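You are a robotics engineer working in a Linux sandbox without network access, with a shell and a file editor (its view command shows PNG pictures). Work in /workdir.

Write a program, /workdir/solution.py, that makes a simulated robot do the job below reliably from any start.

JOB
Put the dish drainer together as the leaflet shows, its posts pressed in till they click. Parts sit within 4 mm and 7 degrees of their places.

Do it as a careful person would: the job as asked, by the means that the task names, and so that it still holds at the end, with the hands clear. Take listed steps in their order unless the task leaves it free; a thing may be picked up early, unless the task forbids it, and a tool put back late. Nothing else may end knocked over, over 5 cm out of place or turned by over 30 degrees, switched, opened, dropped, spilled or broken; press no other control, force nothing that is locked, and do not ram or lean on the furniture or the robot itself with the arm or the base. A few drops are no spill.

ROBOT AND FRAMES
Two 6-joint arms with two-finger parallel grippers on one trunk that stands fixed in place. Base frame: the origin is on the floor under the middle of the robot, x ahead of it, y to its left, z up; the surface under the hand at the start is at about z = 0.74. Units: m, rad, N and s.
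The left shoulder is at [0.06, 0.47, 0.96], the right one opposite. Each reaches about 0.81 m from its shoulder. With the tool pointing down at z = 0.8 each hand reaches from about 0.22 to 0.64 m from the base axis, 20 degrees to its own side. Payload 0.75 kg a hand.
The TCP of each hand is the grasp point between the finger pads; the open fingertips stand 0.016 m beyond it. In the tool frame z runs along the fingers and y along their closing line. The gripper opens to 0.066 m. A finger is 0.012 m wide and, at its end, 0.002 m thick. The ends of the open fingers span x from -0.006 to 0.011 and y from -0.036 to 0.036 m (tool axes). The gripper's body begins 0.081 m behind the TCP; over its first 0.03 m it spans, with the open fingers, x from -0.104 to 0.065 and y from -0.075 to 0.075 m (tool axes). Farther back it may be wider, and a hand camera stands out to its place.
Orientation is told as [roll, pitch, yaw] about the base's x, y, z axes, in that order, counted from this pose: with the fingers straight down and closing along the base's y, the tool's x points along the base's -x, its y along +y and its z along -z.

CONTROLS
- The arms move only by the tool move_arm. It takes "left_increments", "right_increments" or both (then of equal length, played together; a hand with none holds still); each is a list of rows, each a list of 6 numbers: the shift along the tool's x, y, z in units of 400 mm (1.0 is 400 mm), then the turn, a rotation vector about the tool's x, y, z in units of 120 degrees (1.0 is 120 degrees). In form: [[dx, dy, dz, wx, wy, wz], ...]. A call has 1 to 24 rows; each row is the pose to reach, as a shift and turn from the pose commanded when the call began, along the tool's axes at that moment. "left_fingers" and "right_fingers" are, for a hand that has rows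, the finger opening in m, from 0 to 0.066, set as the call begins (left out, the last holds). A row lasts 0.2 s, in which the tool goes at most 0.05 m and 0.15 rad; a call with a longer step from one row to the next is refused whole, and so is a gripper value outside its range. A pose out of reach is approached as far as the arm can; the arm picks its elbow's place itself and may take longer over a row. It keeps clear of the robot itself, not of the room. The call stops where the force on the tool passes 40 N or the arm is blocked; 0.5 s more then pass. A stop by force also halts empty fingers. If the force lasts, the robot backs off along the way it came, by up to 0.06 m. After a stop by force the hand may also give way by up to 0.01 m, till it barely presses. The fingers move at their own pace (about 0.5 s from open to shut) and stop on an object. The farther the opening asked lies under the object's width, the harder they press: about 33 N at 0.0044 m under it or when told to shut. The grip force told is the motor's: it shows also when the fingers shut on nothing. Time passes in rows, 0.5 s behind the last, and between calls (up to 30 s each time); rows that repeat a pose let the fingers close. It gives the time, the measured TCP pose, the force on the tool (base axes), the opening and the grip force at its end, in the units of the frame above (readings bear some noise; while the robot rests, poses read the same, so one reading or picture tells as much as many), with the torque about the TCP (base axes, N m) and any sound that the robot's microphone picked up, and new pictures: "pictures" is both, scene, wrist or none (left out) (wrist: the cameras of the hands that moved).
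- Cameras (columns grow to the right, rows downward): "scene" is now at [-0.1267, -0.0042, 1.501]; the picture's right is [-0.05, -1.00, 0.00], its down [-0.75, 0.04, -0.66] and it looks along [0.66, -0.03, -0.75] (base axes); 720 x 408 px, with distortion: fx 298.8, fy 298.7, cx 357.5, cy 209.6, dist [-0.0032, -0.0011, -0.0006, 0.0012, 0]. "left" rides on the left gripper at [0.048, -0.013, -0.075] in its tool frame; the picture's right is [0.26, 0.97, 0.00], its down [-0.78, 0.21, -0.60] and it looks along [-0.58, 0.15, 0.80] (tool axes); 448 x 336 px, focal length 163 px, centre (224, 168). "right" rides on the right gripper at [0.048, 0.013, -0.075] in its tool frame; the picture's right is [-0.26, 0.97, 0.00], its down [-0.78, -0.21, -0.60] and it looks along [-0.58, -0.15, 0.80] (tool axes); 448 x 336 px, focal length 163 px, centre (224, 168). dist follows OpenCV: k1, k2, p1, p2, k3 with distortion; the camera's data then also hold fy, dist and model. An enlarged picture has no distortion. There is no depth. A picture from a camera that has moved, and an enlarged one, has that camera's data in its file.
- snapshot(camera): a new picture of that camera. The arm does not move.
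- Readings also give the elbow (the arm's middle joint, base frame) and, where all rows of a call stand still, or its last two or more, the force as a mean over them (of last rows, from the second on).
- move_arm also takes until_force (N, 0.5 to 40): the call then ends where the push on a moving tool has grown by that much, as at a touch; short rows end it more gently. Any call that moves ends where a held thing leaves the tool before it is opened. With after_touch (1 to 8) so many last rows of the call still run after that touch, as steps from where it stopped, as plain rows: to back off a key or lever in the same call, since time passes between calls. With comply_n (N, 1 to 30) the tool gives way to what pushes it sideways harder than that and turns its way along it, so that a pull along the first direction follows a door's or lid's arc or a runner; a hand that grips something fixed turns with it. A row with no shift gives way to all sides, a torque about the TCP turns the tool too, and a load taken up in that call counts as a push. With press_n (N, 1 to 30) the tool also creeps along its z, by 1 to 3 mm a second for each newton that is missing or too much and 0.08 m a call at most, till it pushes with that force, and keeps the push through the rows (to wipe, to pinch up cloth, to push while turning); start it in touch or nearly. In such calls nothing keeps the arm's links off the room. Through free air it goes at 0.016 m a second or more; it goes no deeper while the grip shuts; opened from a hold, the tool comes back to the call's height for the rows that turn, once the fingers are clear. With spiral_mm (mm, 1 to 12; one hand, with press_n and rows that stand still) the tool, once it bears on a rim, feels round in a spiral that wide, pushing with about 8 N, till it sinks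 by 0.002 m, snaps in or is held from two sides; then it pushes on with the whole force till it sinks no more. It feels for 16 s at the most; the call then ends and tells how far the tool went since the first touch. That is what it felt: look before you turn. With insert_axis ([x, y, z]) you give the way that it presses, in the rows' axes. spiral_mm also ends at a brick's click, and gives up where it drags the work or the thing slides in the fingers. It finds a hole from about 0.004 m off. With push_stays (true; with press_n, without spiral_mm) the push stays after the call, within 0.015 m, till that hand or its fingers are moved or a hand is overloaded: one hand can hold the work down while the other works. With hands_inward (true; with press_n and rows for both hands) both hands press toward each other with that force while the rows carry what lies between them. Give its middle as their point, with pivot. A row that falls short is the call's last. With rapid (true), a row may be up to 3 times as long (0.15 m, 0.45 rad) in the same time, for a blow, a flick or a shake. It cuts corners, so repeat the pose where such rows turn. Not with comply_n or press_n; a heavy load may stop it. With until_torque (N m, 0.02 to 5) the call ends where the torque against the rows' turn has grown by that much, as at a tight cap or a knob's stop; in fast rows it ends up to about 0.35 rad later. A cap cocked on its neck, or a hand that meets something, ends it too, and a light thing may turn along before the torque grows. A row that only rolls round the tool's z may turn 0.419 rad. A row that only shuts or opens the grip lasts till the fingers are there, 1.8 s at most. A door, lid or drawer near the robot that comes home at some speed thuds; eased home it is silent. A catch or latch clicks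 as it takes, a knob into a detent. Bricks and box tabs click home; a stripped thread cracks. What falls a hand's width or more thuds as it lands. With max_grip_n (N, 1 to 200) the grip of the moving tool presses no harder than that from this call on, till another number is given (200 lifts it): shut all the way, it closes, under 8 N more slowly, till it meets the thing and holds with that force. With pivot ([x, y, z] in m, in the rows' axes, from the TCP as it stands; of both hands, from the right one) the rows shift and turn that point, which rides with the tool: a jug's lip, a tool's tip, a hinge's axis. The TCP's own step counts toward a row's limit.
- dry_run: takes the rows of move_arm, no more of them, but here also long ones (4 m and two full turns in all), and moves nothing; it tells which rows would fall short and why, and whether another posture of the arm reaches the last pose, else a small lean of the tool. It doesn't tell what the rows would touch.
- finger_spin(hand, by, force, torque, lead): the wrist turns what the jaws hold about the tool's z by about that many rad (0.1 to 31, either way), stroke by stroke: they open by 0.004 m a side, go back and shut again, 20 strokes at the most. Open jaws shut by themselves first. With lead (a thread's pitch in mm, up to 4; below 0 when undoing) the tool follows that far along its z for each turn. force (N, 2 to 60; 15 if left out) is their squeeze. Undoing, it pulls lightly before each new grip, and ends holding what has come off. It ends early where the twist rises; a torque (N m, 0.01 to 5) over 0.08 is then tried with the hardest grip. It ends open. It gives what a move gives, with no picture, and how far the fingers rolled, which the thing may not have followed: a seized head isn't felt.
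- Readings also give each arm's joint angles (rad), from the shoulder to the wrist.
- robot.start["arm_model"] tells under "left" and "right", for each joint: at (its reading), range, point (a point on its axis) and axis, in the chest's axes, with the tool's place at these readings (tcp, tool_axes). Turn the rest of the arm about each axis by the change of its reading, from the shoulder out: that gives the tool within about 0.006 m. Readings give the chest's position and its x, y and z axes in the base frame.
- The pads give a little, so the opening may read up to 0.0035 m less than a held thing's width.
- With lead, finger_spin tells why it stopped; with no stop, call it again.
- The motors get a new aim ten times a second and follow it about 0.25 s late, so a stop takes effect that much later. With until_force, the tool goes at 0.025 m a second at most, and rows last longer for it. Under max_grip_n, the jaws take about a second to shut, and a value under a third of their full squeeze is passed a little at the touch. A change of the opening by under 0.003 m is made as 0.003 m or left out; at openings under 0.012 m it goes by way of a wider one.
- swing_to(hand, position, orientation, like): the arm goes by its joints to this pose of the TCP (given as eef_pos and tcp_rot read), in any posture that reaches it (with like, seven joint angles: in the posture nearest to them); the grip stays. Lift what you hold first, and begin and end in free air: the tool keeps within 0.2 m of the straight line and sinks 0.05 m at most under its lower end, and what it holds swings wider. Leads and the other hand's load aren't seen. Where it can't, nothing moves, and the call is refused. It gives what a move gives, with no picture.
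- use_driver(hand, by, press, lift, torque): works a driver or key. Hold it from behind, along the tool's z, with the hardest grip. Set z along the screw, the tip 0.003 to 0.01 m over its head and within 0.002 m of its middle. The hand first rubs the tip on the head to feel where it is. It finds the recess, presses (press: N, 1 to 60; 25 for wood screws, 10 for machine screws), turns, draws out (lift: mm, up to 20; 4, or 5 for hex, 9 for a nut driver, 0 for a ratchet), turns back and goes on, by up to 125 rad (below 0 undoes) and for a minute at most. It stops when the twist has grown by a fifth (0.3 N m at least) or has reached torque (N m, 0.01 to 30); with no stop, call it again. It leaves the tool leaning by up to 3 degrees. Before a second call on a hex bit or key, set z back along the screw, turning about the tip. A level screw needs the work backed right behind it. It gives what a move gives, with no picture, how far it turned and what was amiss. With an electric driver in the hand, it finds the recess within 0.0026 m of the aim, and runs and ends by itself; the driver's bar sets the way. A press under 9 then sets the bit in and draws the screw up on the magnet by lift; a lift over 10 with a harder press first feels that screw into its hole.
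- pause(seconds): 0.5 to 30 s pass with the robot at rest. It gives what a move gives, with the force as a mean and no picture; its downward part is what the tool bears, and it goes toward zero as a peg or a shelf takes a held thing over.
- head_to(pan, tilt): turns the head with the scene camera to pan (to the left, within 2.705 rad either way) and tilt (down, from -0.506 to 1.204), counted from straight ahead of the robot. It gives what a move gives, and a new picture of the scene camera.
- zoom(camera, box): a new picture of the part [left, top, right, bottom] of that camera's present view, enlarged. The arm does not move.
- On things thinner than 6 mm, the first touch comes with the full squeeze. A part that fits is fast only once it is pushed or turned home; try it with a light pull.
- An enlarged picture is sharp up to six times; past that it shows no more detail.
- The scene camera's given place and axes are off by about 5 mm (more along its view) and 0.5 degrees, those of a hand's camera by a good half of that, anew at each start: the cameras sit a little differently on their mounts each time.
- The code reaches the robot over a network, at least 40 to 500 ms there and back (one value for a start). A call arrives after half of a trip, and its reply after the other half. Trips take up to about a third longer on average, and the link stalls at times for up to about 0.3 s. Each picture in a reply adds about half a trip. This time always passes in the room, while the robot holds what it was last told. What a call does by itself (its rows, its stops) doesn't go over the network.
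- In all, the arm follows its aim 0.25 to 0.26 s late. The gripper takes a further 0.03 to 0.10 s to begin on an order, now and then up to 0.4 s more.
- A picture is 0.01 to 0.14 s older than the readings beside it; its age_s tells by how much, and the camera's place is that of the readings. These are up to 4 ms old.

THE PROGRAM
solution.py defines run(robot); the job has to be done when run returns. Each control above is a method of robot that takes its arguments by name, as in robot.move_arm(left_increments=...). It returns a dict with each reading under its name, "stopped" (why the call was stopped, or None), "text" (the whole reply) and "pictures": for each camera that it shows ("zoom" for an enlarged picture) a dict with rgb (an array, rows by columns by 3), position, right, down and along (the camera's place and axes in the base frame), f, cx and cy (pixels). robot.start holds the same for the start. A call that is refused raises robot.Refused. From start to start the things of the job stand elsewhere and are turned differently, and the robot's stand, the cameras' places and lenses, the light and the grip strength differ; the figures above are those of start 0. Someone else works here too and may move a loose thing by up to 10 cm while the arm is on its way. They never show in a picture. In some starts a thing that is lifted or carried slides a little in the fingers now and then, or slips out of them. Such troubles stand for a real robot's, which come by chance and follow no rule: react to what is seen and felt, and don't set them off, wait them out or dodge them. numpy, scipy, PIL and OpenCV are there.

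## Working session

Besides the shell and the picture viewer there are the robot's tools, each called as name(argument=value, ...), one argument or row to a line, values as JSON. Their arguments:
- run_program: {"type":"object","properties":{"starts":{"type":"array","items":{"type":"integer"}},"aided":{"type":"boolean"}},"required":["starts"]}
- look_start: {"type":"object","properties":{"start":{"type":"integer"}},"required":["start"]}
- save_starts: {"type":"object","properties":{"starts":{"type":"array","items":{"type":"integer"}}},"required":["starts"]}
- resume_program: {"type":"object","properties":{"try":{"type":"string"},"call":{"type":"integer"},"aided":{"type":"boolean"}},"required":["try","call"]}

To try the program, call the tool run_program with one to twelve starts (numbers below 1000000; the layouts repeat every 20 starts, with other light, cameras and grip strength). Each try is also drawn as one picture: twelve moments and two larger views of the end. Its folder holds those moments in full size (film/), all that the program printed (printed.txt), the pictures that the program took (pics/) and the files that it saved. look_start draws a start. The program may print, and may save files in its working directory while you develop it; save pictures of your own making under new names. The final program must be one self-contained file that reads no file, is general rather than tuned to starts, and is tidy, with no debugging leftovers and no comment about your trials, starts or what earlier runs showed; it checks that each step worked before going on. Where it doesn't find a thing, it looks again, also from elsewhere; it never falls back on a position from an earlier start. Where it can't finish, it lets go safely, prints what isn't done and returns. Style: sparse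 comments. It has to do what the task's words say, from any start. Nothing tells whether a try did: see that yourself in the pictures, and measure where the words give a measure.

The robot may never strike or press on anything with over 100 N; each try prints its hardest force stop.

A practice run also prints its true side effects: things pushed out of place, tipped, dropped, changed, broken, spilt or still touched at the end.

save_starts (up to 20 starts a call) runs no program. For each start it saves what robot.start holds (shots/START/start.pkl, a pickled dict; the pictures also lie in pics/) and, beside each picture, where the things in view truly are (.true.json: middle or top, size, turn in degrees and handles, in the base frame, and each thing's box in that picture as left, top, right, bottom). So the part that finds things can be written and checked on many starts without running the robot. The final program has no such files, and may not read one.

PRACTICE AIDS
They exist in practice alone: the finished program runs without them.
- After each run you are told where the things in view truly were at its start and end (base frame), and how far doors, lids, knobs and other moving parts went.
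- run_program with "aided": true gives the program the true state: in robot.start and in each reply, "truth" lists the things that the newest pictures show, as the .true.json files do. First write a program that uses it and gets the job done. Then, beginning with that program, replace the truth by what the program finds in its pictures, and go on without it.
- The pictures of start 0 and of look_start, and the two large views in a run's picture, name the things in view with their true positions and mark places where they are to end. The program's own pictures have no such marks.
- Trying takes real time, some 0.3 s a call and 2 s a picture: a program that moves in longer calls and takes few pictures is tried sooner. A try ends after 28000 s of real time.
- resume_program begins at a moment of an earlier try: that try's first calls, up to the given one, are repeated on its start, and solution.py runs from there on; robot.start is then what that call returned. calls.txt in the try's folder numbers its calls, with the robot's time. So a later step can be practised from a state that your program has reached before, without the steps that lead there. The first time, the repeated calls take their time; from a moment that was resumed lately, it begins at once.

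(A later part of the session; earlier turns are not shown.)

```bash
cd /workdir/dev; cat s1_core.py
```

```text
import numpy as np
import cv2
from scipy.spatial import ConvexHull
from scipy.spatial.transform import Rotation

MM = 0.001
DEG = np.pi / 180
TABLE = 0.74
EX, EY, EZ = np.eye(3)
DOWN = np.diag([-1.0, 1.0, -1.0])
RNG = np.random.default_rng(0)


# ---------------------------------------------------------------- geometry

def rot(v):
    return cv2.Rodrigues(np.asarray(v, float))[0]


def rotvec(R):
    return Rotation.from_matrix(R).as_rotvec()


def frame(p=(0, 0, 0), R=None):
    T = np.eye(4)
    T[:3, 3] = p
    if R is not None:
        T[:3, :3] = R
    return T


def flat(x, y, z, yaw=0.0):
    return frame((x, y, z), rot((0, 0, yaw)))


def inv(T):
    return frame(-T[:3, :3].T @ T[:3, 3], T[:3, :3].T)


def apply(T, P):
    return np.asarray(P, float) @ T[:3, :3].T + T[:3, 3]


def twist(x):
    return frame(x[:3], rot(x[3:6]))


def untwist(T):
    return np.r_[T[:3, 3], rotvec(T[:3, :3])]


def nudged(T, x):
    """T shifted and turned about its own origin, along the outer frame's axes."""
    return frame(T[:3, 3] + x[:3], rot(x[3:6]) @ T[:3, :3])


def gap(A, B):
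    """The nudge that takes A to B."""
    return np.r_[B[:3, 3] - A[:3, 3], rotvec(B[:3, :3] @ A[:3, :3].T)]


def raised(T, dz):
    return frame(T[:3, 3] + dz * EZ, T[:3, :3])


def norm(v):
    return np.linalg.norm(v, axis=-1)


def unit(v):
    v = np.asarray(v, float)
    return v / np.maximum(norm(v), 1e-12)[..., None]


def wrap(a):
    return (a + np.pi) % (2 * np.pi) - np.pi


def yaw_of(T):
    return np.arctan2(T[1, 0] - T[0, 1], T[0, 0] + T[1, 1])


def tilt_of(T):
    return np.arccos(np.clip(T[2, 2], -1, 1))


def corners(lo, hi):
    return np.array([(x, y, z) for x in (lo[0], hi[0]) for y in (lo[1], hi[1]) for z in (lo[2], hi[2])], float)


def solid(points):
    """A convex body as rows (n, d) with n.p + d <= 0 inside."""
    return np.unique(ConvexHull(points).equations.round(7), axis=0)


def box(lo, hi):
    return solid(corners(lo, hi))


def prism(x, y, r, z0, z1):
    a = np.arange(8) * np.pi / 4
    return solid([(x + r * np.cos(t), y + r * np.sin(t), z) for t in a for z in (z0, z1)])


def placed(T, solids):
    back = inv(T)
    return [s @ back for s in solids]


def hidden(eye, P, solids):
    out = np.zeros(len(P), bool)
    D = P - eye
    length = norm(D)
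    for s in solids:
        rate = D @ s[:, :3].T
        rate[np.abs(rate) < 1e-12] = 1e-12
        t = -(s[:, :3] @ eye + s[:, 3]) / rate
        enter = np.where(rate < 0, t, 0).max(1).clip(0)
        leave = np.where(rate > 0, t, 1).min(1).clip(None, 1)
        out |= (leave - enter) * length > 0.8 * MM
    return out


# ---------------------------------------------------------------- edges
# A row holds a point, its tangent, its outward side, the picture channel that
# shows it, and the sign of that channel's outward change (0: either).

ANY, LIGHT, TEAL, YELLOW = range(4)


def edge_rows(P, T, out, channel, sign):
    E = np.zeros((len(P), 11))
    E[:, :3], E[:, 3:6], E[:, 6:9], E[:, 9], E[:, 10] = P, T, out, channel, sign
    return E


def line(a, b, step=3 * MM):
    a, b = np.array(a, float), np.array(b, float)
    n = max(1, int(round(norm(b - a) / step)))
    return a + np.outer((np.arange(n) + 0.5) / n, b - a), np.tile(unit(b - a), (n, 1))


def arc(centre, r, u=EX, v=EY, a0=0.0, a1=2 * np.pi, n=12):
    a = a0 + (a1 - a0) * (np.arange(n) + 0.5) / n
    c, s = np.cos(a)[:, None], np.sin(a)[:, None]
    return centre + r * (c * u + s * v), c * v - s * u


def segment(a, b, out, channel=ANY, sign=0, step=3 * MM):
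    return edge_rows(*line(a, b, step), out, channel, sign)


def ring(centre, r, channel=ANY, sign=0, u=EX, v=EY, n=12):
    P, T = arc(np.array(centre, float), r, u, v, n=n)
    return edge_rows(P, T, (P - centre) / r, channel, sign)


def tube(curve, r, eye, channel=ANY, sign=0):
    C, T = curve
    side = unit(np.cross(T, C - eye))
    r = np.reshape(r, (-1, 1))
    return np.vstack([edge_rows(C + s * r * side, T, s * side, channel, sign) for s in (1, -1)])


def ball(centre, r, eye, channel=ANY, sign=0, n=20):
    d = unit(centre - eye)
    u = unit(np.cross(d, EZ + 0.01 * EX))
    return ring(centre, r, channel, sign, u, np.cross(d, u), n)


# ---------------------------------------------------------------- pictures

class View:
    BINS = 16

    def __init__(self, picture):
        self.rgb = np.asarray(picture["rgb"])
        self.h, self.w = self.rgb.shape[:2]
        self.f = picture["f"]
        self.centre = np.array([picture["cx"], picture["cy"]]) - 0.5
        axes = np.array([picture[k] for k in ("right", "down", "along")], float).T
        self.told = frame(picture["position"], Rotation.from_matrix(axes).as_matrix())
        self.pose = self.told
        self.cache = {}

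    def pixels(self, P):
        """Pixels of points given in the camera's frame."""
        return self.centre + self.f * P[..., :2] / np.maximum(P[..., 2:], 0.005)

    def project(self, P):
        return self.pixels(apply(inv(self.pose), P))

    def rays(self, uv):
        xy = (np.atleast_2d(uv) - self.centre) / self.f
        return np.c_[xy, np.ones(len(xy))] @ self.pose[:3, :3].T

    def on_level(self, uv, z):
        d = self.rays(uv)
        return self.pose[:3, 3] + d * ((z - self.pose[2, 3]) / d[:, 2])[:, None]

    def inside(self, uv, margin=2):
        return ((uv > margin) & (uv < np.array([self.w, self.h]) - 1 - margin)).all(-1)

    def logs(self):
        if "logs" not in self.cache:
            self.cache["logs"] = np.log(cv2.GaussianBlur(self.rgb.astype(np.float32), (0, 0), 0.7) + 12)
        return self.cache["logs"]

    def channel(self, which):
        r, g, b = cv2.split(self.logs())
        if which == LIGHT:
            return np.exp((r + g + b) / 3)
        if which == TEAL:
            return np.clip((g + b) / 2 - r, -0.1, 0.7)
        return np.clip((r + g) / 2 - b, 0.2, 1.6)

    def slope(self, which):
        if ("slope", which) not in self.cache:
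            if which == ANY:
                g = self.slope(LIGHT)
                for other in (0.7 * self.slope(TEAL), 0.7 * self.slope(YELLOW)):
                    g = np.where((norm(other) > norm(g))[..., None], other, g)
            else:
                plane = self.channel(which)
                g = np.dstack([cv2.Sobel(plane, -1, 1, 0), cv2.Sobel(plane, -1, 0, 1)]) / 8
                if which == LIGHT:
                    g /= cv2.GaussianBlur(plane, (0, 0), 4)[..., None]
            self.cache["slope", which] = g
        return self.cache["slope", which]

    def response(self, which, spread):
        """Edge evidence by direction, widened by `spread` pixels; maps shrink as it grows."""
        if ("raw", which) not in self.cache:
            g = self.slope(which)
            size = norm(g) + 1e-6
            weight = size ** 2 / (size ** 2 + 0.035 ** 2)
            maps = []
            for k in range(self.BINS):
                a = 2 * np.pi * k / self.BINS
                c = (g[..., 0] * np.float32(np.cos(a)) + g[..., 1] * np.float32(np.sin(a))) / size
                c = np.square(c if which == ANY else np.maximum(c, 0))
                maps.append(np.square(np.square(c)) * weight)
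            self.cache["raw", which] = maps
        if (which, spread) not in self.cache:
            shrink = max(1, spread // 2)
            maps = []
            for m in self.cache["raw", which]:
                if spread > 1:
                    m = cv2.dilate(cv2.blur(m, (2, 2)), np.ones((spread | 1, spread | 1), np.uint8))[::shrink, ::shrink]
                maps.append(cv2.GaussianBlur(m, (0, 0), 0.6 * spread / shrink))
            maps = np.array(maps)
            maps -= 0.6 * maps.mean(0)
            self.cache[which, spread] = np.pad(maps, ((0, 0), (1, 1), (1, 1))), shrink
        return self.cache[which, spread]


class Sight:
    """The visible edges of one thing in one view; `place(x)` is the thing in the camera's frame."""

    def __init__(self, view, edges, place, blockers=(), weight=1.0):
        self.view, self.edges, self.place, self.blockers, self.weight = view, edges, place, blockers, weight

    def prepare(self, x):
        T = self.place(x)
        E = self.edges(inv(T)[:3, 3])
        P = apply(T, E[:, :3])
        uv = self.view.pixels(P)
        keep = (P[:, 2] > 0.02) & self.view.inside(uv)
        keep[keep] = ~hidden(np.zeros(3), P[keep], self.blockers)
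        E, P, uv = E[keep], P[keep], uv[keep]
        along = self.view.pixels(P + 1e-4 * E[:, 3:6] @ T[:3, :3].T) - uv
        out = self.view.pixels(P + 1e-4 * E[:, 6:9] @ T[:3, :3].T) - uv
        n = unit(along)[:, ::-1] * (1, -1)
        n *= np.where((n * out).sum(1) * np.where(E[:, 10] < 0, -1, 1) < 0, -1, 1)[:, None]
        keep = norm(along) * P[:, 2] / self.view.f > 0.12e-4
        self.E, self.uv, self.normal, self.depth = E[keep], uv[keep], n[keep], P[keep, 2]
        return len(self.E)

    def jacobian(self, x, steps):
        J = np.zeros((len(self.E), 2, len(x)))
        for k in np.flatnonzero(steps):
            y = x.copy()
            y[k] += 0.01 * steps[k]
            J[:, :, k] = 100 * (self.view.pixels(apply(self.place(y), self.E[:, :3])) - self.uv)
        return J

    def evidence(self, uv, spread, rows=slice(None)):
        """Summed response for each set of pixels in uv (sets, points, 2)."""
        total = np.zeros(len(uv))
        normal, channel = self.normal[rows], self.E[rows, 9]
        k = np.round(np.arctan2(normal[:, 1], normal[:, 0]) * View.BINS / (2 * np.pi)).astype(int) % View.BINS
        for which in np.unique(channel):
            maps, shrink = self.view.response(int(which), spread)
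            m = channel == which
            ij = (uv[:, m] / shrink + 1.5).astype(int)
            total += maps[k[m], ij[..., 1].clip(0, maps.shape[1] - 1), ij[..., 0].clip(0, maps.shape[2] - 1)].sum(1)
        return total

    def offsets(self, reach):
        """For each point the distance along its normal to the picture's edge, and how clear that edge is."""
        d = np.arange(-reach - 1, reach + 1.1, 0.5)
        at = (self.uv[:, None] + d[None, :, None] * self.normal[:, None]).astype(np.float32)
        rise = np.zeros(at.shape[:2])
        for which in np.unique(self.E[:, 9]):
            m = self.E[:, 9] == which
            g = cv2.remap(self.view.slope(int(which)), at[m], None, cv2.INTER_CUBIC)
            r = (g * self.normal[m, None]).sum(2)
            r = np.abs(r) if which == ANY else np.maximum(r, 0)
            rise[m] = r * (r / (norm(g) + 1e-6)) ** 2
        mid, before, after = rise[:, 1:-1], rise[:, :-2], rise[:, 2:]
        clear = mid ** 2 / (mid ** 2 + 0.03 ** 2)
        merit = (mid >= before) * (mid > after) * np.sqrt(mid) * np.exp(-(d[1:-1] / reach) ** 2)
        i, j = np.arange(len(mid)), merit.argmax(1)
        bend = np.minimum(before[i, j] - 2 * mid[i, j] + after[i, j], -1e-9)
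        fine = np.clip(0.25 * (before[i, j] - after[i, j]) / bend, -0.25, 0.25)
        return d[1:-1][j] + fine, clear[i, j] * (merit[i, j] > 0)


class Fit:
    """Finds the x (prior: zero mean, deviations sigma) that lays the sights' edges on the pictures."""

    def __init__(self, sights, sigma, x=None):
        self.sights = sights
        self.sigma = np.array(sigma, float)
        self.x = np.zeros(len(self.sigma)) if x is None else np.array(x, float)
        self.cov = np.diag(self.sigma ** 2)
        self.support, self.count = 0.0, 0

    def seen(self):
        return [s for s in self.sights if s.prepare(self.x)]

    def find(self, tries=1500):
        sights = self.seen()
        if sights:
            doubt = np.median(np.concatenate([norm(norm(s.jacobian(self.x, self.sigma))) for s in sights]))
            self.search([s for s in (16, 8, 4) if s < 0.7 * doubt] + [2], tries).refine()
        return self

    def search(self, spreads, tries):
        scale = np.where(self.sigma > 0, self.sigma, 1)
        root = np.diag((self.sigma > 0) * 1.0)
        for spread in spreads:
            sights = self.seen()
            count = sum(len(s.E) for s in sights)
            if not count:
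                break
            rows = slice(None, None, 1 + count // 260)
            J = [s.jacobian(self.x, self.sigma)[rows] for s in sights]
            points = sum(len(j) * s.weight for j, s in zip(J, sights))
            motion = sum(j.reshape(-1, len(scale)).T @ j.reshape(-1, len(scale)) for j in J) / sum(map(len, J))
            local = np.linalg.cholesky(np.linalg.inv(motion / spread ** 2 + 2 * np.eye(len(scale)))) * (self.sigma > 0)[:, None]
            if spread != spreads[0]:
                root = 1.5 * local

            def score(Z):
                total = sum(s.weight * s.evidence(s.uv[rows] + (Z @ j.reshape(-1, len(scale)).T).reshape(len(Z), -1, 2),
                                                  spread, rows) for s, j in zip(sights, J))
                return total / points - 0.004 * ((Z + self.x / scale) ** 2).sum(1)

            Z = RNG.normal(size=(tries if spread == spreads[0] else 300, len(scale))) @ root.T
            Z[0] = 0
            S = score(Z)
            for keep, size in ((40, 1.0), (30, 0.8), (20, 0.6), (10, 0.45), (6, 0.3), (4, 0.2)):
                best = np.argsort(-S)[:keep]
                new = Z[RNG.choice(best, 300)] + size * RNG.normal(size=(300, len(scale))) @ local.T
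                Z, S = np.vstack([Z[best], new]), np.r_[S[best], score(new)]
            self.x = self.x + Z[S.argmax()] * self.sigma
        return self

    def refine(self, reaches=(4, 3, 2, 2, 1.5)):
        scale = np.where(self.sigma > 0, self.sigma, 1)
        for reach in reaches:
            sights = self.seen()
            if not sights:
                self.support = 0.0
                break
            A = np.vstack([(s.jacobian(self.x, self.sigma) * s.normal[:, :, None]).sum(1) for s in sights])
            found = [s.offsets(reach) for s in sights]
            d, clear = (np.concatenate(c) for c in zip(*found))
            trust = np.concatenate([s.weight / (1 + (0.25 * MM * s.view.f / s.depth) ** 2) for s in sights])
            z = np.zeros(len(scale))
            for _ in range(5):
                w = trust * clear / (1 + ((d - A @ z) / (0.35 * reach)) ** 2) ** 2
                H = A.T @ (A * w[:, None]) + np.eye(len(z))
                z = np.linalg.solve(H, A.T @ (w * d) - self.x / scale)
            self.x = self.x + z * self.sigma
            self.cov = np.linalg.inv(H) * np.outer(self.sigma, self.sigma)
            hits = clear * (np.abs(d - A @ z) < 1.2)
            self.support, self.count = hits.mean(), len(hits)
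            for s, h in zip(sights, np.split(hits, np.cumsum([len(s.E) for s in sights])[:-1])):
                s.hits = h
        return self
```

```bash
cd /workdir/dev; cat s2_models.py
```

```text
# ---------------------------------------------------------------- the kit
# Sizes in mm. Each thing's origin is the middle of its underside.

def mm(*v):
    return np.array(v, float) * MM


def join(curves):
    return tuple(np.vstack(c) for c in zip(*curves))


def slab(lo, hi, step=5):
    """Points on the surface of a box."""
    axes = [np.linspace(a, b, int(np.ceil((b - a) / step)) + 1) for a, b in zip(lo, hi)]
    P = np.stack(np.meshgrid(*axes), -1).reshape(-1, 3)
    return P[((P == lo) | (P == hi)).any(1)] * MM


def column(x, y, r, z0, z1):
    return np.vstack([arc(mm(x, y, z), r * MM, n=8)[0] for z in np.linspace(z0, z1, int((z1 - z0) / 5) + 2)])


def walls(a, b, z0, z1, t, x=0.0, y=0.0):
    return [((x - a, y - b, z0), (x - a + t, y + b, z1)), ((x + a - t, y - b, z0), (x + a, y + b, z1)),
            ((x - a, y - b, z0), (x + a, y - b + t, z1)), ((x - a, y + b - t, z0), (x + a, y + b, z1))]


def box_edges(eye, lo, hi, channel, sign, step=3):
    """The outline of a box in `channel`, and its creases in any."""
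    lo, hi, E = mm(*lo), mm(*hi), []
    for k in range(3):
        i, j = (k + 1) % 3, (k + 2) % 3
        for si in (-1, 1):
            for sj in (-1, 1):
                a, b, out = lo.copy(), hi.copy(), np.zeros(3)
                a[i] = b[i] = hi[i] if si > 0 else lo[i]
                a[j] = b[j] = hi[j] if sj > 0 else lo[j]
                out[i], out[j] = si, sj
                facing = int(si * (eye[i] - a[i]) > 0) + int(sj * (eye[j] - a[j]) > 0)
                if facing:
                    E.append(segment(a, b, out, *((channel, sign) if facing == 1 else (ANY, 0)), step * MM))
    return np.vstack(E)


def frame_edges(a, b, z, channel=ANY, sign=0, x=0.0, y=0.0, trim=0.0, step=3):
    c, E = mm(x, y, z), []
    for out, along, d, half in ((EX, EY, a, b), (-EX, EY, a, b), (EY, EX, b, a), (-EY, EX, b, a)):
        mid, arm = c + out * d * MM, along * (half - trim) * MM
        E.append(segment(mid - arm, mid + arm, out, channel, sign, step * MM))
    return np.vstack(E)


class Shape:
    boxes, columns = (), ()

    def __init__(self):
        self.solids = [box(mm(*lo), mm(*hi)) for lo, hi in self.boxes]
        self.solids += [prism(*mm(x, y, r, z0, z1 - 1.2)) for x, y, r, z0, z1 in self.columns]
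        self.cloud = np.vstack([slab(*b) for b in self.boxes] + [column(*c) for c in self.columns])
        self.measure()

    def measure(self):
        self.hull = self.cloud[ConvexHull(self.cloud, qhull_options="QJ").vertices]
        self.middle = (self.cloud.min(0) + self.cloud.max(0)) / 2

    def visible(self, eye):
        E = self.edges(eye)
        return E[~hidden(eye, E[:, :3], self.solids)]

G=dict(dt=2.7,df=3.,dr=4.5,da=25.,db=42.,dh=26.,ct=3.,ca=28.,cb=52.,chh=80.,cy=17.,cg=3.,cr=1.5,cx=20.,cz=76.,
  vw=24.5,vs=80.,vt=13.,vr=6.,vh=100.,vb=1.5,pr=8.,pc=103.,p0=7.,p1=6.,ps=14.,pp=4.,hr=3.,hc=16.,hz=85.,hy=45.,
  bt=10.,ba=120.,so=7.5,sz=36.,qo=8.,qz=28.,fl=8.,fax=4.,fay=2.,fbx=-6.,fox=4.15,foy=8.65,fix=-7.,fiy=0.,fby=0.,fz=16.)

class Base(Shape):
    HOOPS = [(-144.2 + 30 * k, -31.9) for k in range(6)]
    POSTS = [(-127.2 + 84 * k, 74.1) for k in range(4)]
    PEGS, WELL, FLOOR = (55.0, -31.9), (123.1, -31.9), 8.0
    boxes = [((-163, -108, 0), (163, 108, FLOOR))] + walls(164, 109, 0, 19, 3) + walls(31.5, 55.5, FLOOR, 21.5, 2, *WELL)
    columns = ([(x, y + s, 7.3, 8, 26) for x, y in HOOPS for s in (-45, 45)] + [(x, y, 9.4, 8, 24) for x, y in POSTS]
               + [(55.0, -31.9 + s, 3, 8, 20) for s in (-24, 24)])

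    def edges(self, eye):
        E = []
        for x, y, r, _, z in self.columns:
            if r > 5:
                bore, drop = (3.1, 1.0) if r < 8 else (4.5, 0.65)
                E.append(ring(mm(x, y, z - drop), bore * MM, LIGHT, 1))
            E.append(ring(mm(x, y, z), (r if r > 5 else 2.07) * MM, LIGHT, -1, n=12 if r > 5 else 6))
        for out, along, d, half in ((EX, EY, 162.5, 90), (-EX, EY, 162.5, 90), (EY, EX, 107.9, 145), (-EY, EX, 107.9, 145)):
            if eye @ out < d * MM:
                mid = out * d * MM + mm(0, 0, 18.2)
                rim = tube(line(mid - along * half * MM, mid + along * half * MM, 6 * MM), 2 * MM, eye, LIGHT, 1)
                E.append(rim[rim[:, 6:9] @ (out + 0.3 * EZ) > 0])
        return np.vstack(E + [frame_edges(32.3, 56.35, 22.2, LIGHT, -1, *self.WELL, trim=5, step=5)])


class Hoop(Shape):
    def __init__(self):
        bends = self.wire()[0]
        self.cloud = np.vstack([bends + 3 * MM * d for d in (EX, -EX, EY, -EY, EZ)] + [mm(0, 45, 0), mm(0, -45, 0)])
        path = mm((0, -45, 0), (0, -45, 71), (0, -31, 85), (0, 31, 85), (0, 45, 71), (0, 45, 0))
        cube = corners(mm(-2, -2, -2), mm(2, 2, 2))
        self.solids = [solid(np.vstack([a + cube, b + cube])) for a, b in zip(path, path[1:])]
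        self.measure()

    def wire(self):
        y, z, r = mm(G['hy'], G['hz'], G['hc'])
        parts = [line((0, r - y, z), (0, y - r, z))]
        for s in (-1, 1):
            parts += [line((0, s * y, 0.002), (0, s * y, z - r)), arc(np.array([0, s * (y - r), z - r]), r, s * EY, EZ, 0, np.pi / 2, 7)]
        return join(parts)

    def edges(self, eye):
        return tube(self.wire(), G['hr'] * MM, eye)

    def visible(self, eye):
        return self.edges(eye)


class Dish(Shape):
    boxes = walls(25, 42, 0, 26, 2.7) + [((-25, -42, 0), (25, 42, 2.5))]

    def edges(self, eye):
        a, b, h, t = G['da'], G['db'], G['dh'], G['dt']
        return np.vstack([box_edges(eye, (-a, -b, 0), (a, b, h), YELLOW, -1), frame_edges(a - t, b - t, h)]
                         + [ring(mm(0, y, G['df']), G['dr'] * MM, YELLOW, 1) for y in (-24, 24)])


class Cup(Shape):
    boxes = walls(28, 52, 0, 80, 2.7) + [((-28, -52, 0), (28, 52, 2.5))]

    def edges(self, eye):
        a, b, h, t = G['ca'], G['cb'], G['chh'], G['ct']
        return np.vstack([box_edges(eye, (-a, -b, 0), (a, b, h), TEAL, -1), frame_edges(a - t, b - t, h)])


class Divider(Shape):
    boxes = [((-24.5, -1.5, 0), (24.5, 1.5, 79)), ((-12, -1.5, 79), (12, 1.5, 98))]

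    def edges(self, eye):
        w, z, t, r, h, b = mm(G['vw'], G['vs'], G['vt'], G['vr'], G['vh'], G['vb'])
        parts = [(line((r - t, 0, h), (t - r, 0, h), 2 * MM), EZ), (line((0.005 - w, 0, 0), (w - 0.005, 0, 0)), -EZ)]
        for s in (-1, 1):
            bend = arc(np.array([s * (t - r), 0, h - r]), r, s * EX, EZ, 0, np.pi / 2, 4)
            parts += [(line((s * w, 0, 0.005), (s * w, 0, z)), s * EX), (line((s * w, 0, z), (s * t, 0, z), 2 * MM), EZ),
                      (line((s * t, 0, z), (s * t, 0, h - r), 2 * MM), s * EX), (bend, unit(bend[0] - (s * (t - r), 0, h - r)))]
        E = np.vstack([edge_rows(P, T, out, ANY, 0) for (P, T), out in parts])
        near = 1.0 if eye[1] > 0 else -1.0
        side = np.where(((eye - E[:, :3]) * E[:, 6:9]).sum(1) > 0, -near, near)
        E[:, 1], E[:, 7] = side * b, side
        return E


class Post(Shape):
    columns = [(0, 0, 4, 0, 14), (0, 0, 6.8, 14, 98), (0, 0, 7.5, 98, 108), (0, 0, 4, 108, 111)]

    def edges(self, eye):
        shaft = line(mm(0, 0, G['ps'] + 2), mm(0, 0, 94), 3.3 * MM)
        r = G['p0'] * MM + (G['p1'] - G['p0']) * MM * np.linspace(0, 1, len(shaft[0]))
        top = ball(mm(0, 0, G['pc']), G['pr'] * MM, eye)
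        pin = tube(line(mm(0, 0, 2), mm(0, 0, 12), 2 * MM), G['pp'] * MM, eye, TEAL, -1)
        return np.vstack([tube(shaft, r, eye, TEAL, -1), top[top[:, 8] > -0.55], pin])


class HoopBoard(Shape):
    PLACES = [(-90 + 36 * k, 0) for k in range(6)]
    boxes = [((-120, -120, 0), (120, 120, 10))]
    columns = [(x, s, 7.5, 10, 36) for x, _ in PLACES for s in (-45, 45)]

    def edges(self, eye):
        a = G['ba']
        E = [box_edges(eye, (-a, -a, 0), (a, a, G['bt']), YELLOW, -1, 8)]
        return np.vstack(E + [ring(mm(x, y, G['sz']), G['so'] * MM, n=8) for x, y, *_ in self.columns])


class PostBoard(Shape):
    POSTS = [(-84 + 56 * k, 85) for k in range(4)]
    DIVIDERS = [(-88, -73), (-88, -21)]
    boxes = [((-120, -120, 0), (120, 120, 10))] + [((x - 16, y - 6, 10), (x + 16, y + 6, 24)) for x, y in DIVIDERS]
    columns = [(x, y, 8, 10, 28) for x, y in POSTS]

    def edges(self, eye):
        a = G['ba']
        return box_edges(eye, (-a, -a, 0), (a, a, G['bt']), YELLOW, -1, 8)


# ---------------------------------------------------------------- the gripper

def finger_edges(width):
    def edges(eye):
        E = []
        for s in (1, -1):
            near, far = mm(G['fax'], s * G['fay'], G['fz']) + s * width / 2 * EY, mm(G['fbx'], s * G['fby'], G['fz']) + s * width / 2 * EY
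            back, inner = mm(G['fox'], s * G['foy'], -20), mm(G['fix'], s * G['fiy'], -20)
            E.append(segment(near + 0.05 * back, near + back, (1, 0.3 * s, 0), LIGHT, 1, 1.5 * MM))
            E.append(segment(far + 0.05 * inner, far + inner, -s * EY, LIGHT, 1, 1.5 * MM))
            E.append(segment(far, far + mm(9, 0, 0), (0, -s, 0.3), LIGHT, 1, 1.5 * MM))
        return np.vstack(E)
    return edges


FINGER = [np.vstack([corners(mm(-6, 0, 15), mm(6, 2, 16)), corners(mm(-16, 0, -31), mm(16, 22, -30))]),
          corners(mm(-22, 0, -81), mm(26, 36, -30))]
HAND = [corners(mm(-104, -75, -125), mm(65, 75, -81)), corners(mm(-45, -40, -225), mm(45, 40, -125))]
FINGER_SOLIDS = {s: [solid(P * (1, s, 1)) for P in FINGER] for s in (1, -1)}
HAND_SOLIDS = [solid(P) for P in HAND]


def finger_solids(width):
    return [f for s in (1, -1) for f in placed(frame(s * width / 2 * EY), FINGER_SOLIDS[s])]


def rod(a, b, r):
    cube = corners(-r * np.ones(3), r * np.ones(3))
    return solid(np.vstack([a + cube, b + cube]))
```

```bash
cd /workdir/dev; cat s3_belief.py s4_rig.py
```

```text
# ---------------------------------------------------------------- belief

def spread_of(shift_mm, turn_deg):
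    return np.r_[np.broadcast_to(shift_mm, 3) * MM, np.broadcast_to(turn_deg, 3) * DEG]


class Belief:
    """One Gaussian over the calibrations (vectors) and the poses of things (frames)."""

    def __init__(self):
        self.value, self.index, self.cov = {}, {}, np.zeros((0, 0))

    def put(self, key, value, sigma):
        sigma = np.asarray(sigma, float)
        if key not in self.index:
            self.index[key] = slice(len(self.cov), len(self.cov) + len(sigma))
            self.cov = np.pad(self.cov, (0, len(sigma)))
        i = self.index[key]
        self.value[key] = value
        self.cov[i, :] = self.cov[:, i] = 0
        self.cov[i, i] = np.diag(sigma ** 2) if sigma.ndim == 1 else sigma

    def loosen(self, key, sigma):
        i = self.index[key]
        self.cov[i, i] += np.diag(sigma ** 2) if sigma.ndim == 1 else sigma

    def sigma(self, key):
        return np.sqrt(np.diag(self.cov)[self.index[key]])

    def stepped(self, key, dx):
        v = self.value[key]
        return nudged(v, dx) if v.ndim == 2 else v + dx

    def jacobian(self, pose, keys):
        H = np.zeros((6, len(self.cov)))
        T = pose(self.value)
        for key in keys:
            i = self.index[key]
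            for k, e in enumerate(np.eye(i.stop - i.start)):
                D = pose({**self.value, key: self.stepped(key, 1e-4 * e)})
                W = D[:3, :3] @ T[:3, :3].T
                H[:, i.start + k] = 1e4 * np.r_[D[:3, 3] - T[:3, 3], (W - W.T)[[2, 0, 1], [1, 2, 0]] / 2]
        return T, H

    def absorb(self, H, root, fit):
        """Takes in a fit of the quantity H.state + noise = root.x."""
        gain = np.linalg.solve(root, H @ self.cov).T
        dx = gain @ fit.x
        self.cov = self.cov - gain @ (np.eye(len(fit.x)) - fit.cov) @ gain.T
        for key, i in self.index.items():
            self.value[key] = self.stepped(key, dx[i])

    def snapshot(self):
        return dict(self.value), self.cov.copy()

    def restore(self, saved):
        self.value.update(saved[0])
        n = len(saved[1])
        self.cov[:n, :] = self.cov[:, :n] = 0
        self.cov[:n, :n] = saved[1]


# ---------------------------------------------------------------- arms

JOINTS = [0, 1, 3, 4, 5, 6]


class Chain:
    """Kinematics of one arm as its motors tell it."""

    def __init__(self, model, chest):
        self.range = np.array(model["range"])[JOINTS]
        axis, point = unit(np.array(model["axis"])[JOINTS]), np.array(model["point"])[JOINTS] + chest
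        T = np.eye(4)
        axes, points = [], []
        for a, p, q in zip(axis, point, np.array(model["at"])[JOINTS]):
            axes.append(T[:3, :3] @ a)
            points.append(apply(T, p))
            R = rot(-q * a)
            T = T @ frame(p - R @ p, R)
        T = T @ frame(np.array(model["tcp"]) + chest, Rotation.from_matrix(np.array(model["tool_axes"]).T).as_matrix())
        self.sign = np.sign([a[k] for a, k in zip(axes, (2, 1, 1, 2, 1, 2))])
        self.shoulder = points[1]
        self.upper = (points[2] - points[1]) * (1, 0, 1)
        self.fore = norm(points[4] - points[2])
        self.hand = norm(T[:3, 3] - points[4])
        self.tool = np.round(T[:3, :3])

    def links(self, q):
        a = q * self.sign
        R = rot(a[0] * EZ) @ rot(a[1] * EY)
        elbow = self.shoulder + R @ self.upper
        R = R @ rot(a[2] * EY)
        wrist = elbow + self.fore * R[:, 2]
        R = R @ rot(a[3] * EZ) @ rot(a[4] * EY) @ rot(a[5] * EZ)
        return elbow, wrist, frame(wrist + self.hand * R[:, 2], R @ self.tool)

    def forward(self, q):
        return self.links(q)[2]

    def inverse(self, T):
        """Joints for one pose or a stack of them (elbow up, wrist bent down), and the wrist's distance."""
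        d = T[..., :3, 3] - self.hand * T[..., :3, 2] - self.shoulder
        l1, l2, far = norm(self.upper), self.fore, norm(d)
        waist = np.arctan2(d[..., 1], d[..., 0])
        aim = np.arctan2(np.hypot(d[..., 0], d[..., 1]), d[..., 2])
        upper = aim - np.arccos(np.clip((l1 ** 2 + far ** 2 - l2 ** 2) / (2 * l1 * far), -1, 1))
        fore = aim + np.arccos(np.clip((l2 ** 2 + far ** 2 - l1 ** 2) / (2 * l2 * far), -1, 1))
        upper = upper - np.arctan2(self.upper[0], self.upper[2])
        arm = Rotation.from_euler("ZY", np.stack([waist, fore], -1)).as_matrix()
        W = np.swapaxes(arm, -1, -2) @ T[..., :3, :3] @ self.tool.T
        roll, spin = np.arctan2(W[..., 1, 2], W[..., 0, 2]), np.arctan2(W[..., 2, 1], -W[..., 2, 0])
        bend = np.arccos(np.clip(W[..., 2, 2], -1, 1))
        return np.stack([waist, upper, fore - upper, roll, bend, spin], -1) * self.sign, far


class Arm:
    """An arm whose true pose is its reading corrected by joint offsets and a shift of its base.

    Each joint stops short of its command by a dead band, which is learnt while moving
    and added to the commands.
    """

    def __init__(self, side, start, belief):
        self.side, self.belief = side, belief
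        self.out = 1 if side == "left" else -1
        self.chain = Chain(start["arm_model"][side], np.array(start["chest position"]))
        belief.put(side, np.zeros(15), np.r_[np.array([1.2, 0.6, 0.6, 3, 2.5, 3]) * DEG, [5 * MM] * 3, spread_of((2.5, 2.5, 4), 0.4)])
        self.read(start)
        self.whole = View(start["pictures"][side])
        self.mount = inv(self.reading) @ self.whole.told
        self.command = self.reading
        self.band = np.c_[[0, -8, 0, 0, 0, 0], [3, 17, 8, 1.5, 4, 3]] * 1e-3
        self.band_cov = np.array([np.diag(s) ** 2 for s in np.c_[[2, 8, 6, 3, 5, 2], [1.5, 6, 4, 1.5, 2, 2]] * 1e-3])
        self.lead = np.zeros(6)
        self.held = None

    def read(self, reply):
        side = self.side
        R = Rotation.from_euler("xyz", reply[side + "_tcp_rot"]).as_matrix() @ DOWN
        self.reading = frame(reply[side + "_eef_pos"], R)
        self.q = self.chain.inverse(self.reading)[0]
        self.force = np.array(reply.get(side + "_mean force", reply[side + "_ft_force"]), float)
        self.width = reply[side + "_grip_width"]
        self.squeeze = reply[side + "_grasp_force"]

    def true(self, q, values=None):
        cal = (values or self.belief.value)[self.side]
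        T = self.chain.forward(q + cal[:6])
        T[:3, 3] += cal[6:9]
        return T

    @property
    def pose(self):
        return self.true(self.q)

    def lens(self, values):
        return self.mount @ twist(values[self.side][9:])

    def joints(self, T):
        cal = self.belief.value[self.side]
        T = np.array(T)
        T[..., :3, 3] -= cal[6:9]
        q, far = self.chain.inverse(T)
        return q - cal[:6], far

    def comfort(self, T):
        """Joints for the pose or poses, and a cost that is infinite out of reach."""
        q, far = self.joints(T)
        lo, hi = self.chain.range.T
        ok = ((q > lo + 0.07) & (q < hi - 0.07)).all(-1) & (far < 0.592) & (far > 0.16)
        ok &= (q[..., 4] > 0.25) & (np.abs(q[..., 3]) < 1.45) & (np.abs(q[..., 0]) < 2.0)
        cost = (np.maximum(far - 0.565, 0) / 0.03) ** 2 + 0.4 * q[..., 3] ** 2 + (np.maximum(0.6 - q[..., 4], 0) / 0.35) ** 2
        return q, np.where(ok, cost, np.inf)

    def rows(self, path):
        """The rows that take the joints through `path`, with the dead bands taken up."""
        lo, hi = self.band[:, 0] - self.band[:, 1], self.band[:, 0] + self.band[:, 1]
        poses, at = [self.command], self.q
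        self.heading = np.zeros(6)
        for q in path:
            step = q - at
            self.lead = np.clip(self.lead + 14 * np.sign(step) * np.maximum(np.abs(step) - 4e-4, 0), lo, hi)
            self.heading = np.where(self.heading * step < 0, step, self.heading + step)
            poses += self.bridge(poses[-1], self.chain.forward(q + self.lead))
            at = q
        return poses[1:]

    @staticmethod
    def bridge(A, B):
        x = gap(A, B)
        n = int(max(norm(x[:3]) / 0.048, norm(x[3:]) / 0.145)) + 1
        return [nudged(A, x * k / n) for k in range(1, n + 1)]

    def learn(self, travel):
        lead = self.chain.inverse(self.command)[0] - self.q
        for j in range(6):
            P = self.band_cov[j] + np.diag([1.0, 0.4]) * (0.6 * self.band[j, 1]) ** 2 * min(travel, 1.0)
            if abs(self.heading[j]) > 3e-3:
                h = np.array([1, np.sign(self.heading[j])])
                gain = P @ h / (h @ P @ h + (0.8e-3 + 0.05 * self.band[j, 1]) ** 2)
                self.band[j] += gain * np.clip(lead[j] - h @ self.band[j], -0.02, 0.02)
                self.band[j, 1] = np.clip(self.band[j, 1], 5e-4, 0.04)
                P = P - np.outer(gain, h @ P)
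            self.band_cov[j] = P + np.eye(2) * (0.02 * self.band[j, 1]) ** 2
        self.lead = lead


# ---------------------------------------------------------------- moving and looking

class Thing:
    def __init__(self, name, shape):
        self.name, self.shape = name, shape
        self.known = False
        self.holder = None


class Rig:
    """The robot's calls, and what its pictures tell about where things are."""

    def __init__(self, robot):
        self.robot = robot
        self.belief = Belief()
        self.belief.put("scene", np.zeros(6), spread_of(7, 0.6))
        self.arms = {side: Arm(side, robot.start, self.belief) for side in ("left", "right")}
        self.scene = View(robot.start["pictures"]["scene"])
        self.things = []
        self.heard = ""

    def take(self, reply):
        for arm in self.arms.values():
            arm.read(reply)
        self.heard += " " + " ".join(t for t in reply["text"].split("\n") if "sound" in t)
        return reply

    def follow(self, paths, hold=0, width=None, **options):
        """Takes each arm in `paths` through its list of joint angles; returns why it stopped, if it did."""
        poses = {arm: arm.rows(path) or [arm.command] for arm, path in paths.items()}
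        total = max(map(len, poses.values())) + hold
        before = {arm: arm.q for arm in paths}
        for first in range(0, total, 24):
            call = dict(options)
            for arm, P in poses.items():
                P = (P + P[-1:] * total)[first:min(first + 24, total)]
                steps = [untwist(inv(arm.command) @ T) / np.repeat([0.4, 120 * DEG], 3) for T in P]
                call[arm.side + "_increments"] = np.round(steps, 7).tolist()
                if width is not None:
                    call[arm.side + "_fingers"] = float(np.clip(width, 0, 0.066))
                arm.command = P[-1]
            reply = self.take(self.robot.move_arm(**call))
            if reply["stopped"]:
                for arm in paths:
                    arm.command, arm.lead = arm.reading, np.zeros(6)
                return reply["stopped"]
        for arm in paths:
            arm.travel = norm(arm.q - before[arm])
        return None

    def glide(self, paths, **options):
        stopped = self.follow(paths, **options)
        if not stopped:
            for arm in paths:
                arm.learn(arm.travel)
        return stopped

    @staticmethod
    def joint_line(arm, q0, q1, pace=0.035):
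        x = gap(arm.chain.forward(q0), arm.chain.forward(q1))
        n = int(max(norm(x[:3]) / pace, norm(x[3:]) / 0.125, np.abs(q1 - q0).max() / 0.14)) + 1
        return [q0 + (q1 - q0) * k / n for k in range(1, n + 1)]

    def straight(self, arm, T, pace=0.02):
        x = gap(arm.pose, T)
        n = int(max(norm(x[:3]) / pace, norm(x[3:]) / 0.1)) + 1
        return list(arm.joints(np.array([nudged(arm.pose, x * k / n) for k in range(1, n + 1)]))[0])

    def miss(self, arm, T, points):
        return norm(apply(arm.pose, points) - apply(T, points)).max()

    def settle(self, arm, T, points=mm((0, 0, 0), (0, 0, 50)), within=0.8 * MM, tries=4, **options):
        """Goes straight to T in free air, and corrects till the tool's `points` are in place."""
        for _ in range(tries):
            if self.glide({arm: self.straight(arm, T)}, **options):
                return False
            options = {}
            if self.miss(arm, T, points) < within:
                break
        return self.miss(arm, T, points) < 3 * within

    def grip(self, arm, width, rows=4, **options):
        return self.follow({arm: []}, hold=rows, width=width, **options)

    def put(self, thing, T, sigma):
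        self.belief.put(thing.name, T, sigma)
        thing.known = True

    def where(self, thing, values=None):
        values = values or self.belief.value
        T = values[thing.name]
        return thing.holder.true(thing.holder.q, values) @ T if thing.holder else T

    def eye(self, camera, values=None):
        values = values or self.belief.value
        if camera == "scene":
            return nudged(self.scene.told, values["scene"])
        arm = self.arms[camera]
        return arm.true(arm.q, values) @ arm.lens(values)

    def view(self, camera, picture):
        view = View(picture)
        view.camera, view.pose = camera, self.eye(camera)
        return view

    def snapshot(self, camera):
        return self.view(camera, self.robot.snapshot(camera=camera)["pictures"][camera])

    def zoom(self, camera, points, margin=0.02, most=5.5):
        """An enlarged picture that holds the world points, as far as the camera sees them."""
        whole = self.scene if camera == "scene" else self.arms[camera].whole
        P = apply(inv(self.eye(camera)), points)
        size = np.array([whole.w, whole.h], float)
        uv, pad = whole.pixels(P), margin * whole.f / np.maximum(P[:, 2:], 0.05)
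        lo, hi = np.clip((uv - pad).min(0), 0, size), np.clip((uv + pad).max(0), 0, size)
        share = max(((hi - lo) / size).max(), 1 / most)
        if share > 0.85 and camera != "scene":
            return self.snapshot(camera)
        middle = np.clip((lo + hi) / 2, share * size / 2, size - share * size / 2)
        frame_box = np.r_[middle - share * size / 2, middle + share * size / 2]
        return self.view(camera, self.robot.zoom(camera=camera, box=frame_box.round(1).tolist())["pictures"]["zoom"])

    def robot_solids(self, camera):
        solids = []
        for side, arm in self.arms.items():
            solids += placed(arm.pose, finger_solids(arm.width) + (HAND_SOLIDS if side != camera else []))
            elbow, wrist, _ = arm.chain.links(arm.q)
            solids.append(rod(elbow, wrist, 0.035))
        return solids

    def blockers(self, view, but):
        solids = self.robot_solids(view.camera)
        for other in self.things:
            if other.known and other is not but:
                solids += placed(self.where(other), other.shape.solids)
        return placed(inv(self.eye(view.camera)), solids)

    def prior(self, view, thing):
        """The thing in the camera's frame, its slope by the state, and the noise beside the state."""
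        camera = view.camera
        if thing.holder and thing.holder.side == camera:
            def pose(values):
                return inv(thing.holder.lens(values)) @ values[thing.name]
            shake = spread_of(0.05, 0.02)
        else:
            def pose(values):
                return inv(self.eye(camera, values)) @ self.where(thing, values)
            shake = spread_of(0.1, 0.005) if camera == "scene" else spread_of(0.3, 0.08)
        T, H = self.belief.jacobian(pose, {camera, thing.name} | ({thing.holder.side} if thing.holder else set()))
        lever = np.eye(6)
        lever[:3, 3:] = np.cross(T[:3, 3], np.eye(3))
        noise = lever @ np.diag(shake ** 2) @ lever.T + np.diag(spread_of((0.2, 0.2, 0.2 + 1.5 * norm(T[:3, 3])), 0.12) ** 2)
        return T, H, noise

    def match(self, views, thing, tries=1500):
        """Fits the thing to the views, starting from the belief; `accept` then takes the result in."""
        priors = [self.prior(view, thing) for view in views]
        H = np.vstack([p[1] for p in priors])
        S = H @ self.belief.cov @ H.T
        for k, p in enumerate(priors):
            S[6 * k:6 * k + 6, 6 * k:6 * k + 6] += p[2]
        root = np.linalg.cholesky(S)
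        sights = [Sight(view, thing.shape.visible, lambda x, T=p[0], L=root[6 * k:6 * k + 6]: nudged(T, L @ x), self.blockers(view, thing))
                  for k, (view, p) in enumerate(zip(views, priors))]
        fit = Fit(sights, np.ones(len(root))).find(tries)
        fit.accept = lambda: self.belief.absorb(H, root, fit)
        return fit

    def calibrate_fingers(self, arm):
        view = self.zoom(arm.side, apply(arm.pose, mm((0, -45, 0), (0, 45, 0), (0, 0, 16))), 0.012)
        T, H = self.belief.jacobian(lambda values: inv(arm.lens(values)), [arm.side])
        root = np.linalg.cholesky(H @ self.belief.cov @ H.T + np.diag(spread_of(0.3, 0.3) ** 2))
        fit = Fit([Sight(view, finger_edges(arm.width), lambda x: nudged(T, root @ x))], np.ones(6)).find(2000)
        if fit.support > 0.6:
            self.belief.absorb(H, root, fit)
        return fit.support > 0.6
```

```bash
cd /workdir/dev; cat d_log.py u.py e4.py
```

```text
import pickle
class Logged:
    def __init__(s,r): s.r=r; s.start=r.start; s.Refused=r.Refused; s.log=[('start',{},r.start,None)]; s.rig=None; s.truth=r.start.get('truth')
    def __getattr__(s,name):
        def f(**k):
            r=getattr(s.r,name)(**k)
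            if r.get('truth') and r.get('pictures'): s.truth=r['truth']
            s.log.append((name,k,r,dict(s.rig.belief.value) if s.rig else None)); return r
        return f
    def save(s): pickle.dump(s.log,open('log.pkl','wb'))
def tpose(t): return flat(*t['centre'][:2],t['foot_top_z'][0],t['yaw']*DEG)
def ori(yaw,lean=0.,az=None):
    d=yaw if az is None else az
    return rot(lean*np.array([np.sin(d),-np.cos(d),0]))@rot(yaw*EZ)@DOWN
np.set_printoptions(precision=2,suppress=True,linewidth=200)
import pickle,numpy as np,cv2,sys
from x_lib import *
np.set_printoptions(precision=4,suppress=True,linewidth=200)
def load(run): 
    import glob
    return pickle.load(open(glob.glob(f'/workdir/runs/{run}*/log.pkl')[0],'rb'))
def pics(L): return [(i,n,c,p) for i,(n,k,r,_) in enumerate(L) for c,p in r.get('pictures',{}).items()]
def bp(p,uv,z):
    uv=np.atleast_2d(uv).astype(float)
    d=p['along']+np.outer((uv[:,0]-p['cx'])/p['f'],p['right'])+np.outer((uv[:,1]-p['cy'])/p['f'],p['down'])
    return p['position']+d*((z-p['position'][2])/d[:,2])[:,None]
def save(name,im): cv2.imwrite(f'/workdir/pics/{name}.png',np.ascontiguousarray(im[:,:,::-1]) if im.ndim==3 else im)
def tile(ims,nc,size=None):
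    if size: ims=[cv2.resize(i,size,interpolation=cv2.INTER_AREA) for i in ims]
    H=max(i.shape[0] for i in ims);W=max(i.shape[1] for i in ims)
    ims=[np.pad(i,((0,H-i.shape[0]),(0,W-i.shape[1]),(0,0))) for i in ims]
    while len(ims)%nc: ims.append(ims[0]*0)
    return np.vstack([np.hstack(ims[i:i+nc]) for i in range(0,len(ims),nc)])
from s1_core import *
def draw(sights,x=None,s=2,gain=None,crop=None):
    sights=sights if isinstance(sights,list) else [sights]
    v=sights[0].view
    im=v.rgb.astype(float); 
    im=255*(im/np.percentile(im,99.5)).clip(0,1)**0.65
    im=cv2.resize(im.astype(np.uint8),None,fx=s,fy=s,interpolation=cv2.INTER_CUBIC)
    for q in sights:
        if x is not None: 
            if not q.prepare(x): continue
        d,c=q.offsets(1.5)
        for uv,dd,cc in zip(q.uv,d,c):
            col=(0,255,0) if cc>0.4 and abs(dd)<1.2 else (255,0,0)
            cv2.circle(im,(int(round(((uv[0]+.5)*s-.5)*4)),int(round(((uv[1]+.5)*s-.5)*4))),4,col,-1,cv2.LINE_AA,2)
    return im
def fingers(w):
    return [solid(np.vstack([corners((-.008,s*(w/2-.002),.019),(.013,s*(w/2+.005),.018)),corners((-.016,s*(w/2-.002),-.06),(.024,s*(w/2+.045),-.059))])) for s in(1,-1)]
def indexed(fn):
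    def g(eye):
        E=fn(eye); return np.c_[E,np.arange(len(E))]
    return g
def geom_ba(fits,efn,G,keys,iters=4,reach=2,prior=.002):
    """fits: Fit objects whose sights use efn(eye,G)."""
    for it in range(iters):
        H=np.eye(len(keys))/prior**2; g=np.zeros(len(keys))
        for f in fits:
            f.refine((reach,reach))
            As=[];Bs=[];ds=[];ws=[]
            for s in f.seen():
                A=(s.jacobian(f.x,f.sigma)*s.normal[:,:,None]).sum(1)
                T=s.place(f.x); eye=inv(T)[:3,3]; idx=s.E[:,11].astype(int)
                B=np.zeros((len(A),len(keys)))
                for j,k in enumerate(keys):
                    G[k]+=1e-7; E=s.edges(eye); G[k]-=1e-7
                    B[:,j]=((s.view.pixels(apply(T,E[idx,:3]))-s.uv)*s.normal).sum(1)/1e-7
                d,c=s.offsets(reach); As.append(A);Bs.append(B);ds.append(d);ws.append(c/(1+(d/(.4*reach))**2)**2)
            if not As: continue
            A,B,d,w=np.vstack(As),np.vstack(Bs),np.concatenate(ds),np.concatenate(ws)
            Haa=np.linalg.inv(A.T@(A*w[:,None])+np.eye(A.shape[1])); Hab=A.T@(B*w[:,None])
            H+=B.T@(B*w[:,None])-Hab.T@Haa@Hab; g+=B.T@(w*d)-Hab.T@Haa@(A.T@(w*d)-f.x/np.where(f.sigma>0,f.sigma,1))
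        dz=np.linalg.solve(H,g)
        for k,z in zip(keys,dz): G[k]+=z
    sd=np.sqrt(np.diag(np.linalg.inv(H)))
    print(' '.join('%s=%.2f(%.2f)'%(k,G[k]*1000,s*1000) for k,s in zip(keys,sd)),'support %.2f'%np.mean([f.support for f in fits]))
def run(robot):
    robot=Logged(robot)
    try: body(robot)
    finally: robot.save()
def body(robot):
    g=Rig(robot); robot.rig=g; Lf,Rt=g.arms['left'],g.arms['right']
    def go(a,p,R=DOWN,**k): return g.glide({a:g.joint_line(a,a.q,a.joints(frame(p,R))[0])},**k)
    go(Lf,(.33,.55,1.02));go(Rt,(.3,-.55,1.02))
    r=g.take(robot.head_to(pan=0,tilt=.95)); g.scene=View(r['pictures']['scene']); tr=r['truth']
    C=lambda n:[np.array(t['centre']) for t in tr if n in t['name']]
    base=Thing('base',Base()); g.things.append(base); g.put(base,tpose([t for t in tr if 'base' in t['name']][0]),spread_of((1,1,.2),(.05,.05,.4)))
    def look(cam,pts=None):
        v=g.zoom(cam,apply(g.where(base),base.shape.hull)) if pts is None else g.zoom(cam,pts,.06)
        f=g.match([v],base,4000)
        if f.support>.5 and f.count>60: f.accept()
        print(cam,'%.2f %d |x| %.1f'%(f.support,f.count,norm(f.x)),g.belief.value[cam][:6]/(DEG if cam!='scene' else MM),g.belief.value[cam][6:12]*1e3)
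    look('scene')
    for n,m in (('hoop',.07),('cup',.07),('dish',.05),('divider',.06),('glass post',.065)): g.zoom('scene',C(n) if n!='cup' else C('cutlery'),m)
    c=g.where(base)[:3,3]
    for a in (Lf,Rt):
        o=a.out
        go(a,(c[0]-.03,c[1]+.2*o,.97))
        print(g.calibrate_fingers(a))
        for p,R in (((-.03,.07,.15),ori(0)),((0,.05,.13),ori(-1.3*o,.5,-.8*o)),((-.02,.12,.12),ori(1.*o,.35,-2.*o)),((0,.02,.12),ori(0,.45,-.3*o))):
            go(a,c+np.array(p)*(1,o,1),R); look(a.side)
        for k in range(5):
            T=frame(c+(RNG.uniform(-.06,0),o*RNG.uniform(.04,.12),.1),ori(0,.2)); errs=[]
            go(a,T[:3,3]+.04*EZ,T[:3,:3])
            for i in range(4):
                g.glide({a:g.straight(a,T)}); errs.append((apply(a.pose,mm(0,0,80))-apply(T,mm(0,0,80)))*1e3)
            g.glide({a:g.straight(a,raised(T,-.02),.005)}); errs.append((apply(a.pose,mm(0,0,80))-apply(raised(T,-.02),mm(0,0,80)))*1e3)
            print(' '.join(str(e.round(1)) for e in errs),(a.band.T*1e3).round(0).tolist())
        go(a,(c[0]-.03,c[1]+.1*o,.97))
        if o>0: targets=[(C('plate hoop')[i],.1,y,l) for i,y,l in ((1,0,0),(4,-.9,.5),(2,.8,.5),(3,-1.5,.6))]
        else: targets=[(C('cutlery')[0],.1,0,0),(C('cutlery')[0],.08,1.2,.3),(C('cutlery')[0],.08,-.6,.3),(C('dish')[0],.14,0,0),(C('dish')[0],.14,1.3,.3),(C('divider')[0],.1,0,.5),(C('divider')[1],.1,1.2,.4),(C('glass post')[1],.1,0,.6),(C('glass post')[2],.1,1.,.5)]
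        for p,dz,y,l in targets:
            go(a,np.r_[p[:2],.96],ori(y,l)); go(a,p+dz*EZ,ori(y,l)); g.snapshot(a.side); g.zoom(a.side,[p],.055)
            go(a,np.r_[p[:2],.96],ori(y,l))
        if o<0:
            for y in (0,1.57):
                go(a,(.3,-.1,1.05),ori(y)); g.zoom('scene',[a.pose[:3,3]+.1*EZ],.15)
        go(a,(.3,.55*o,1.02))
```

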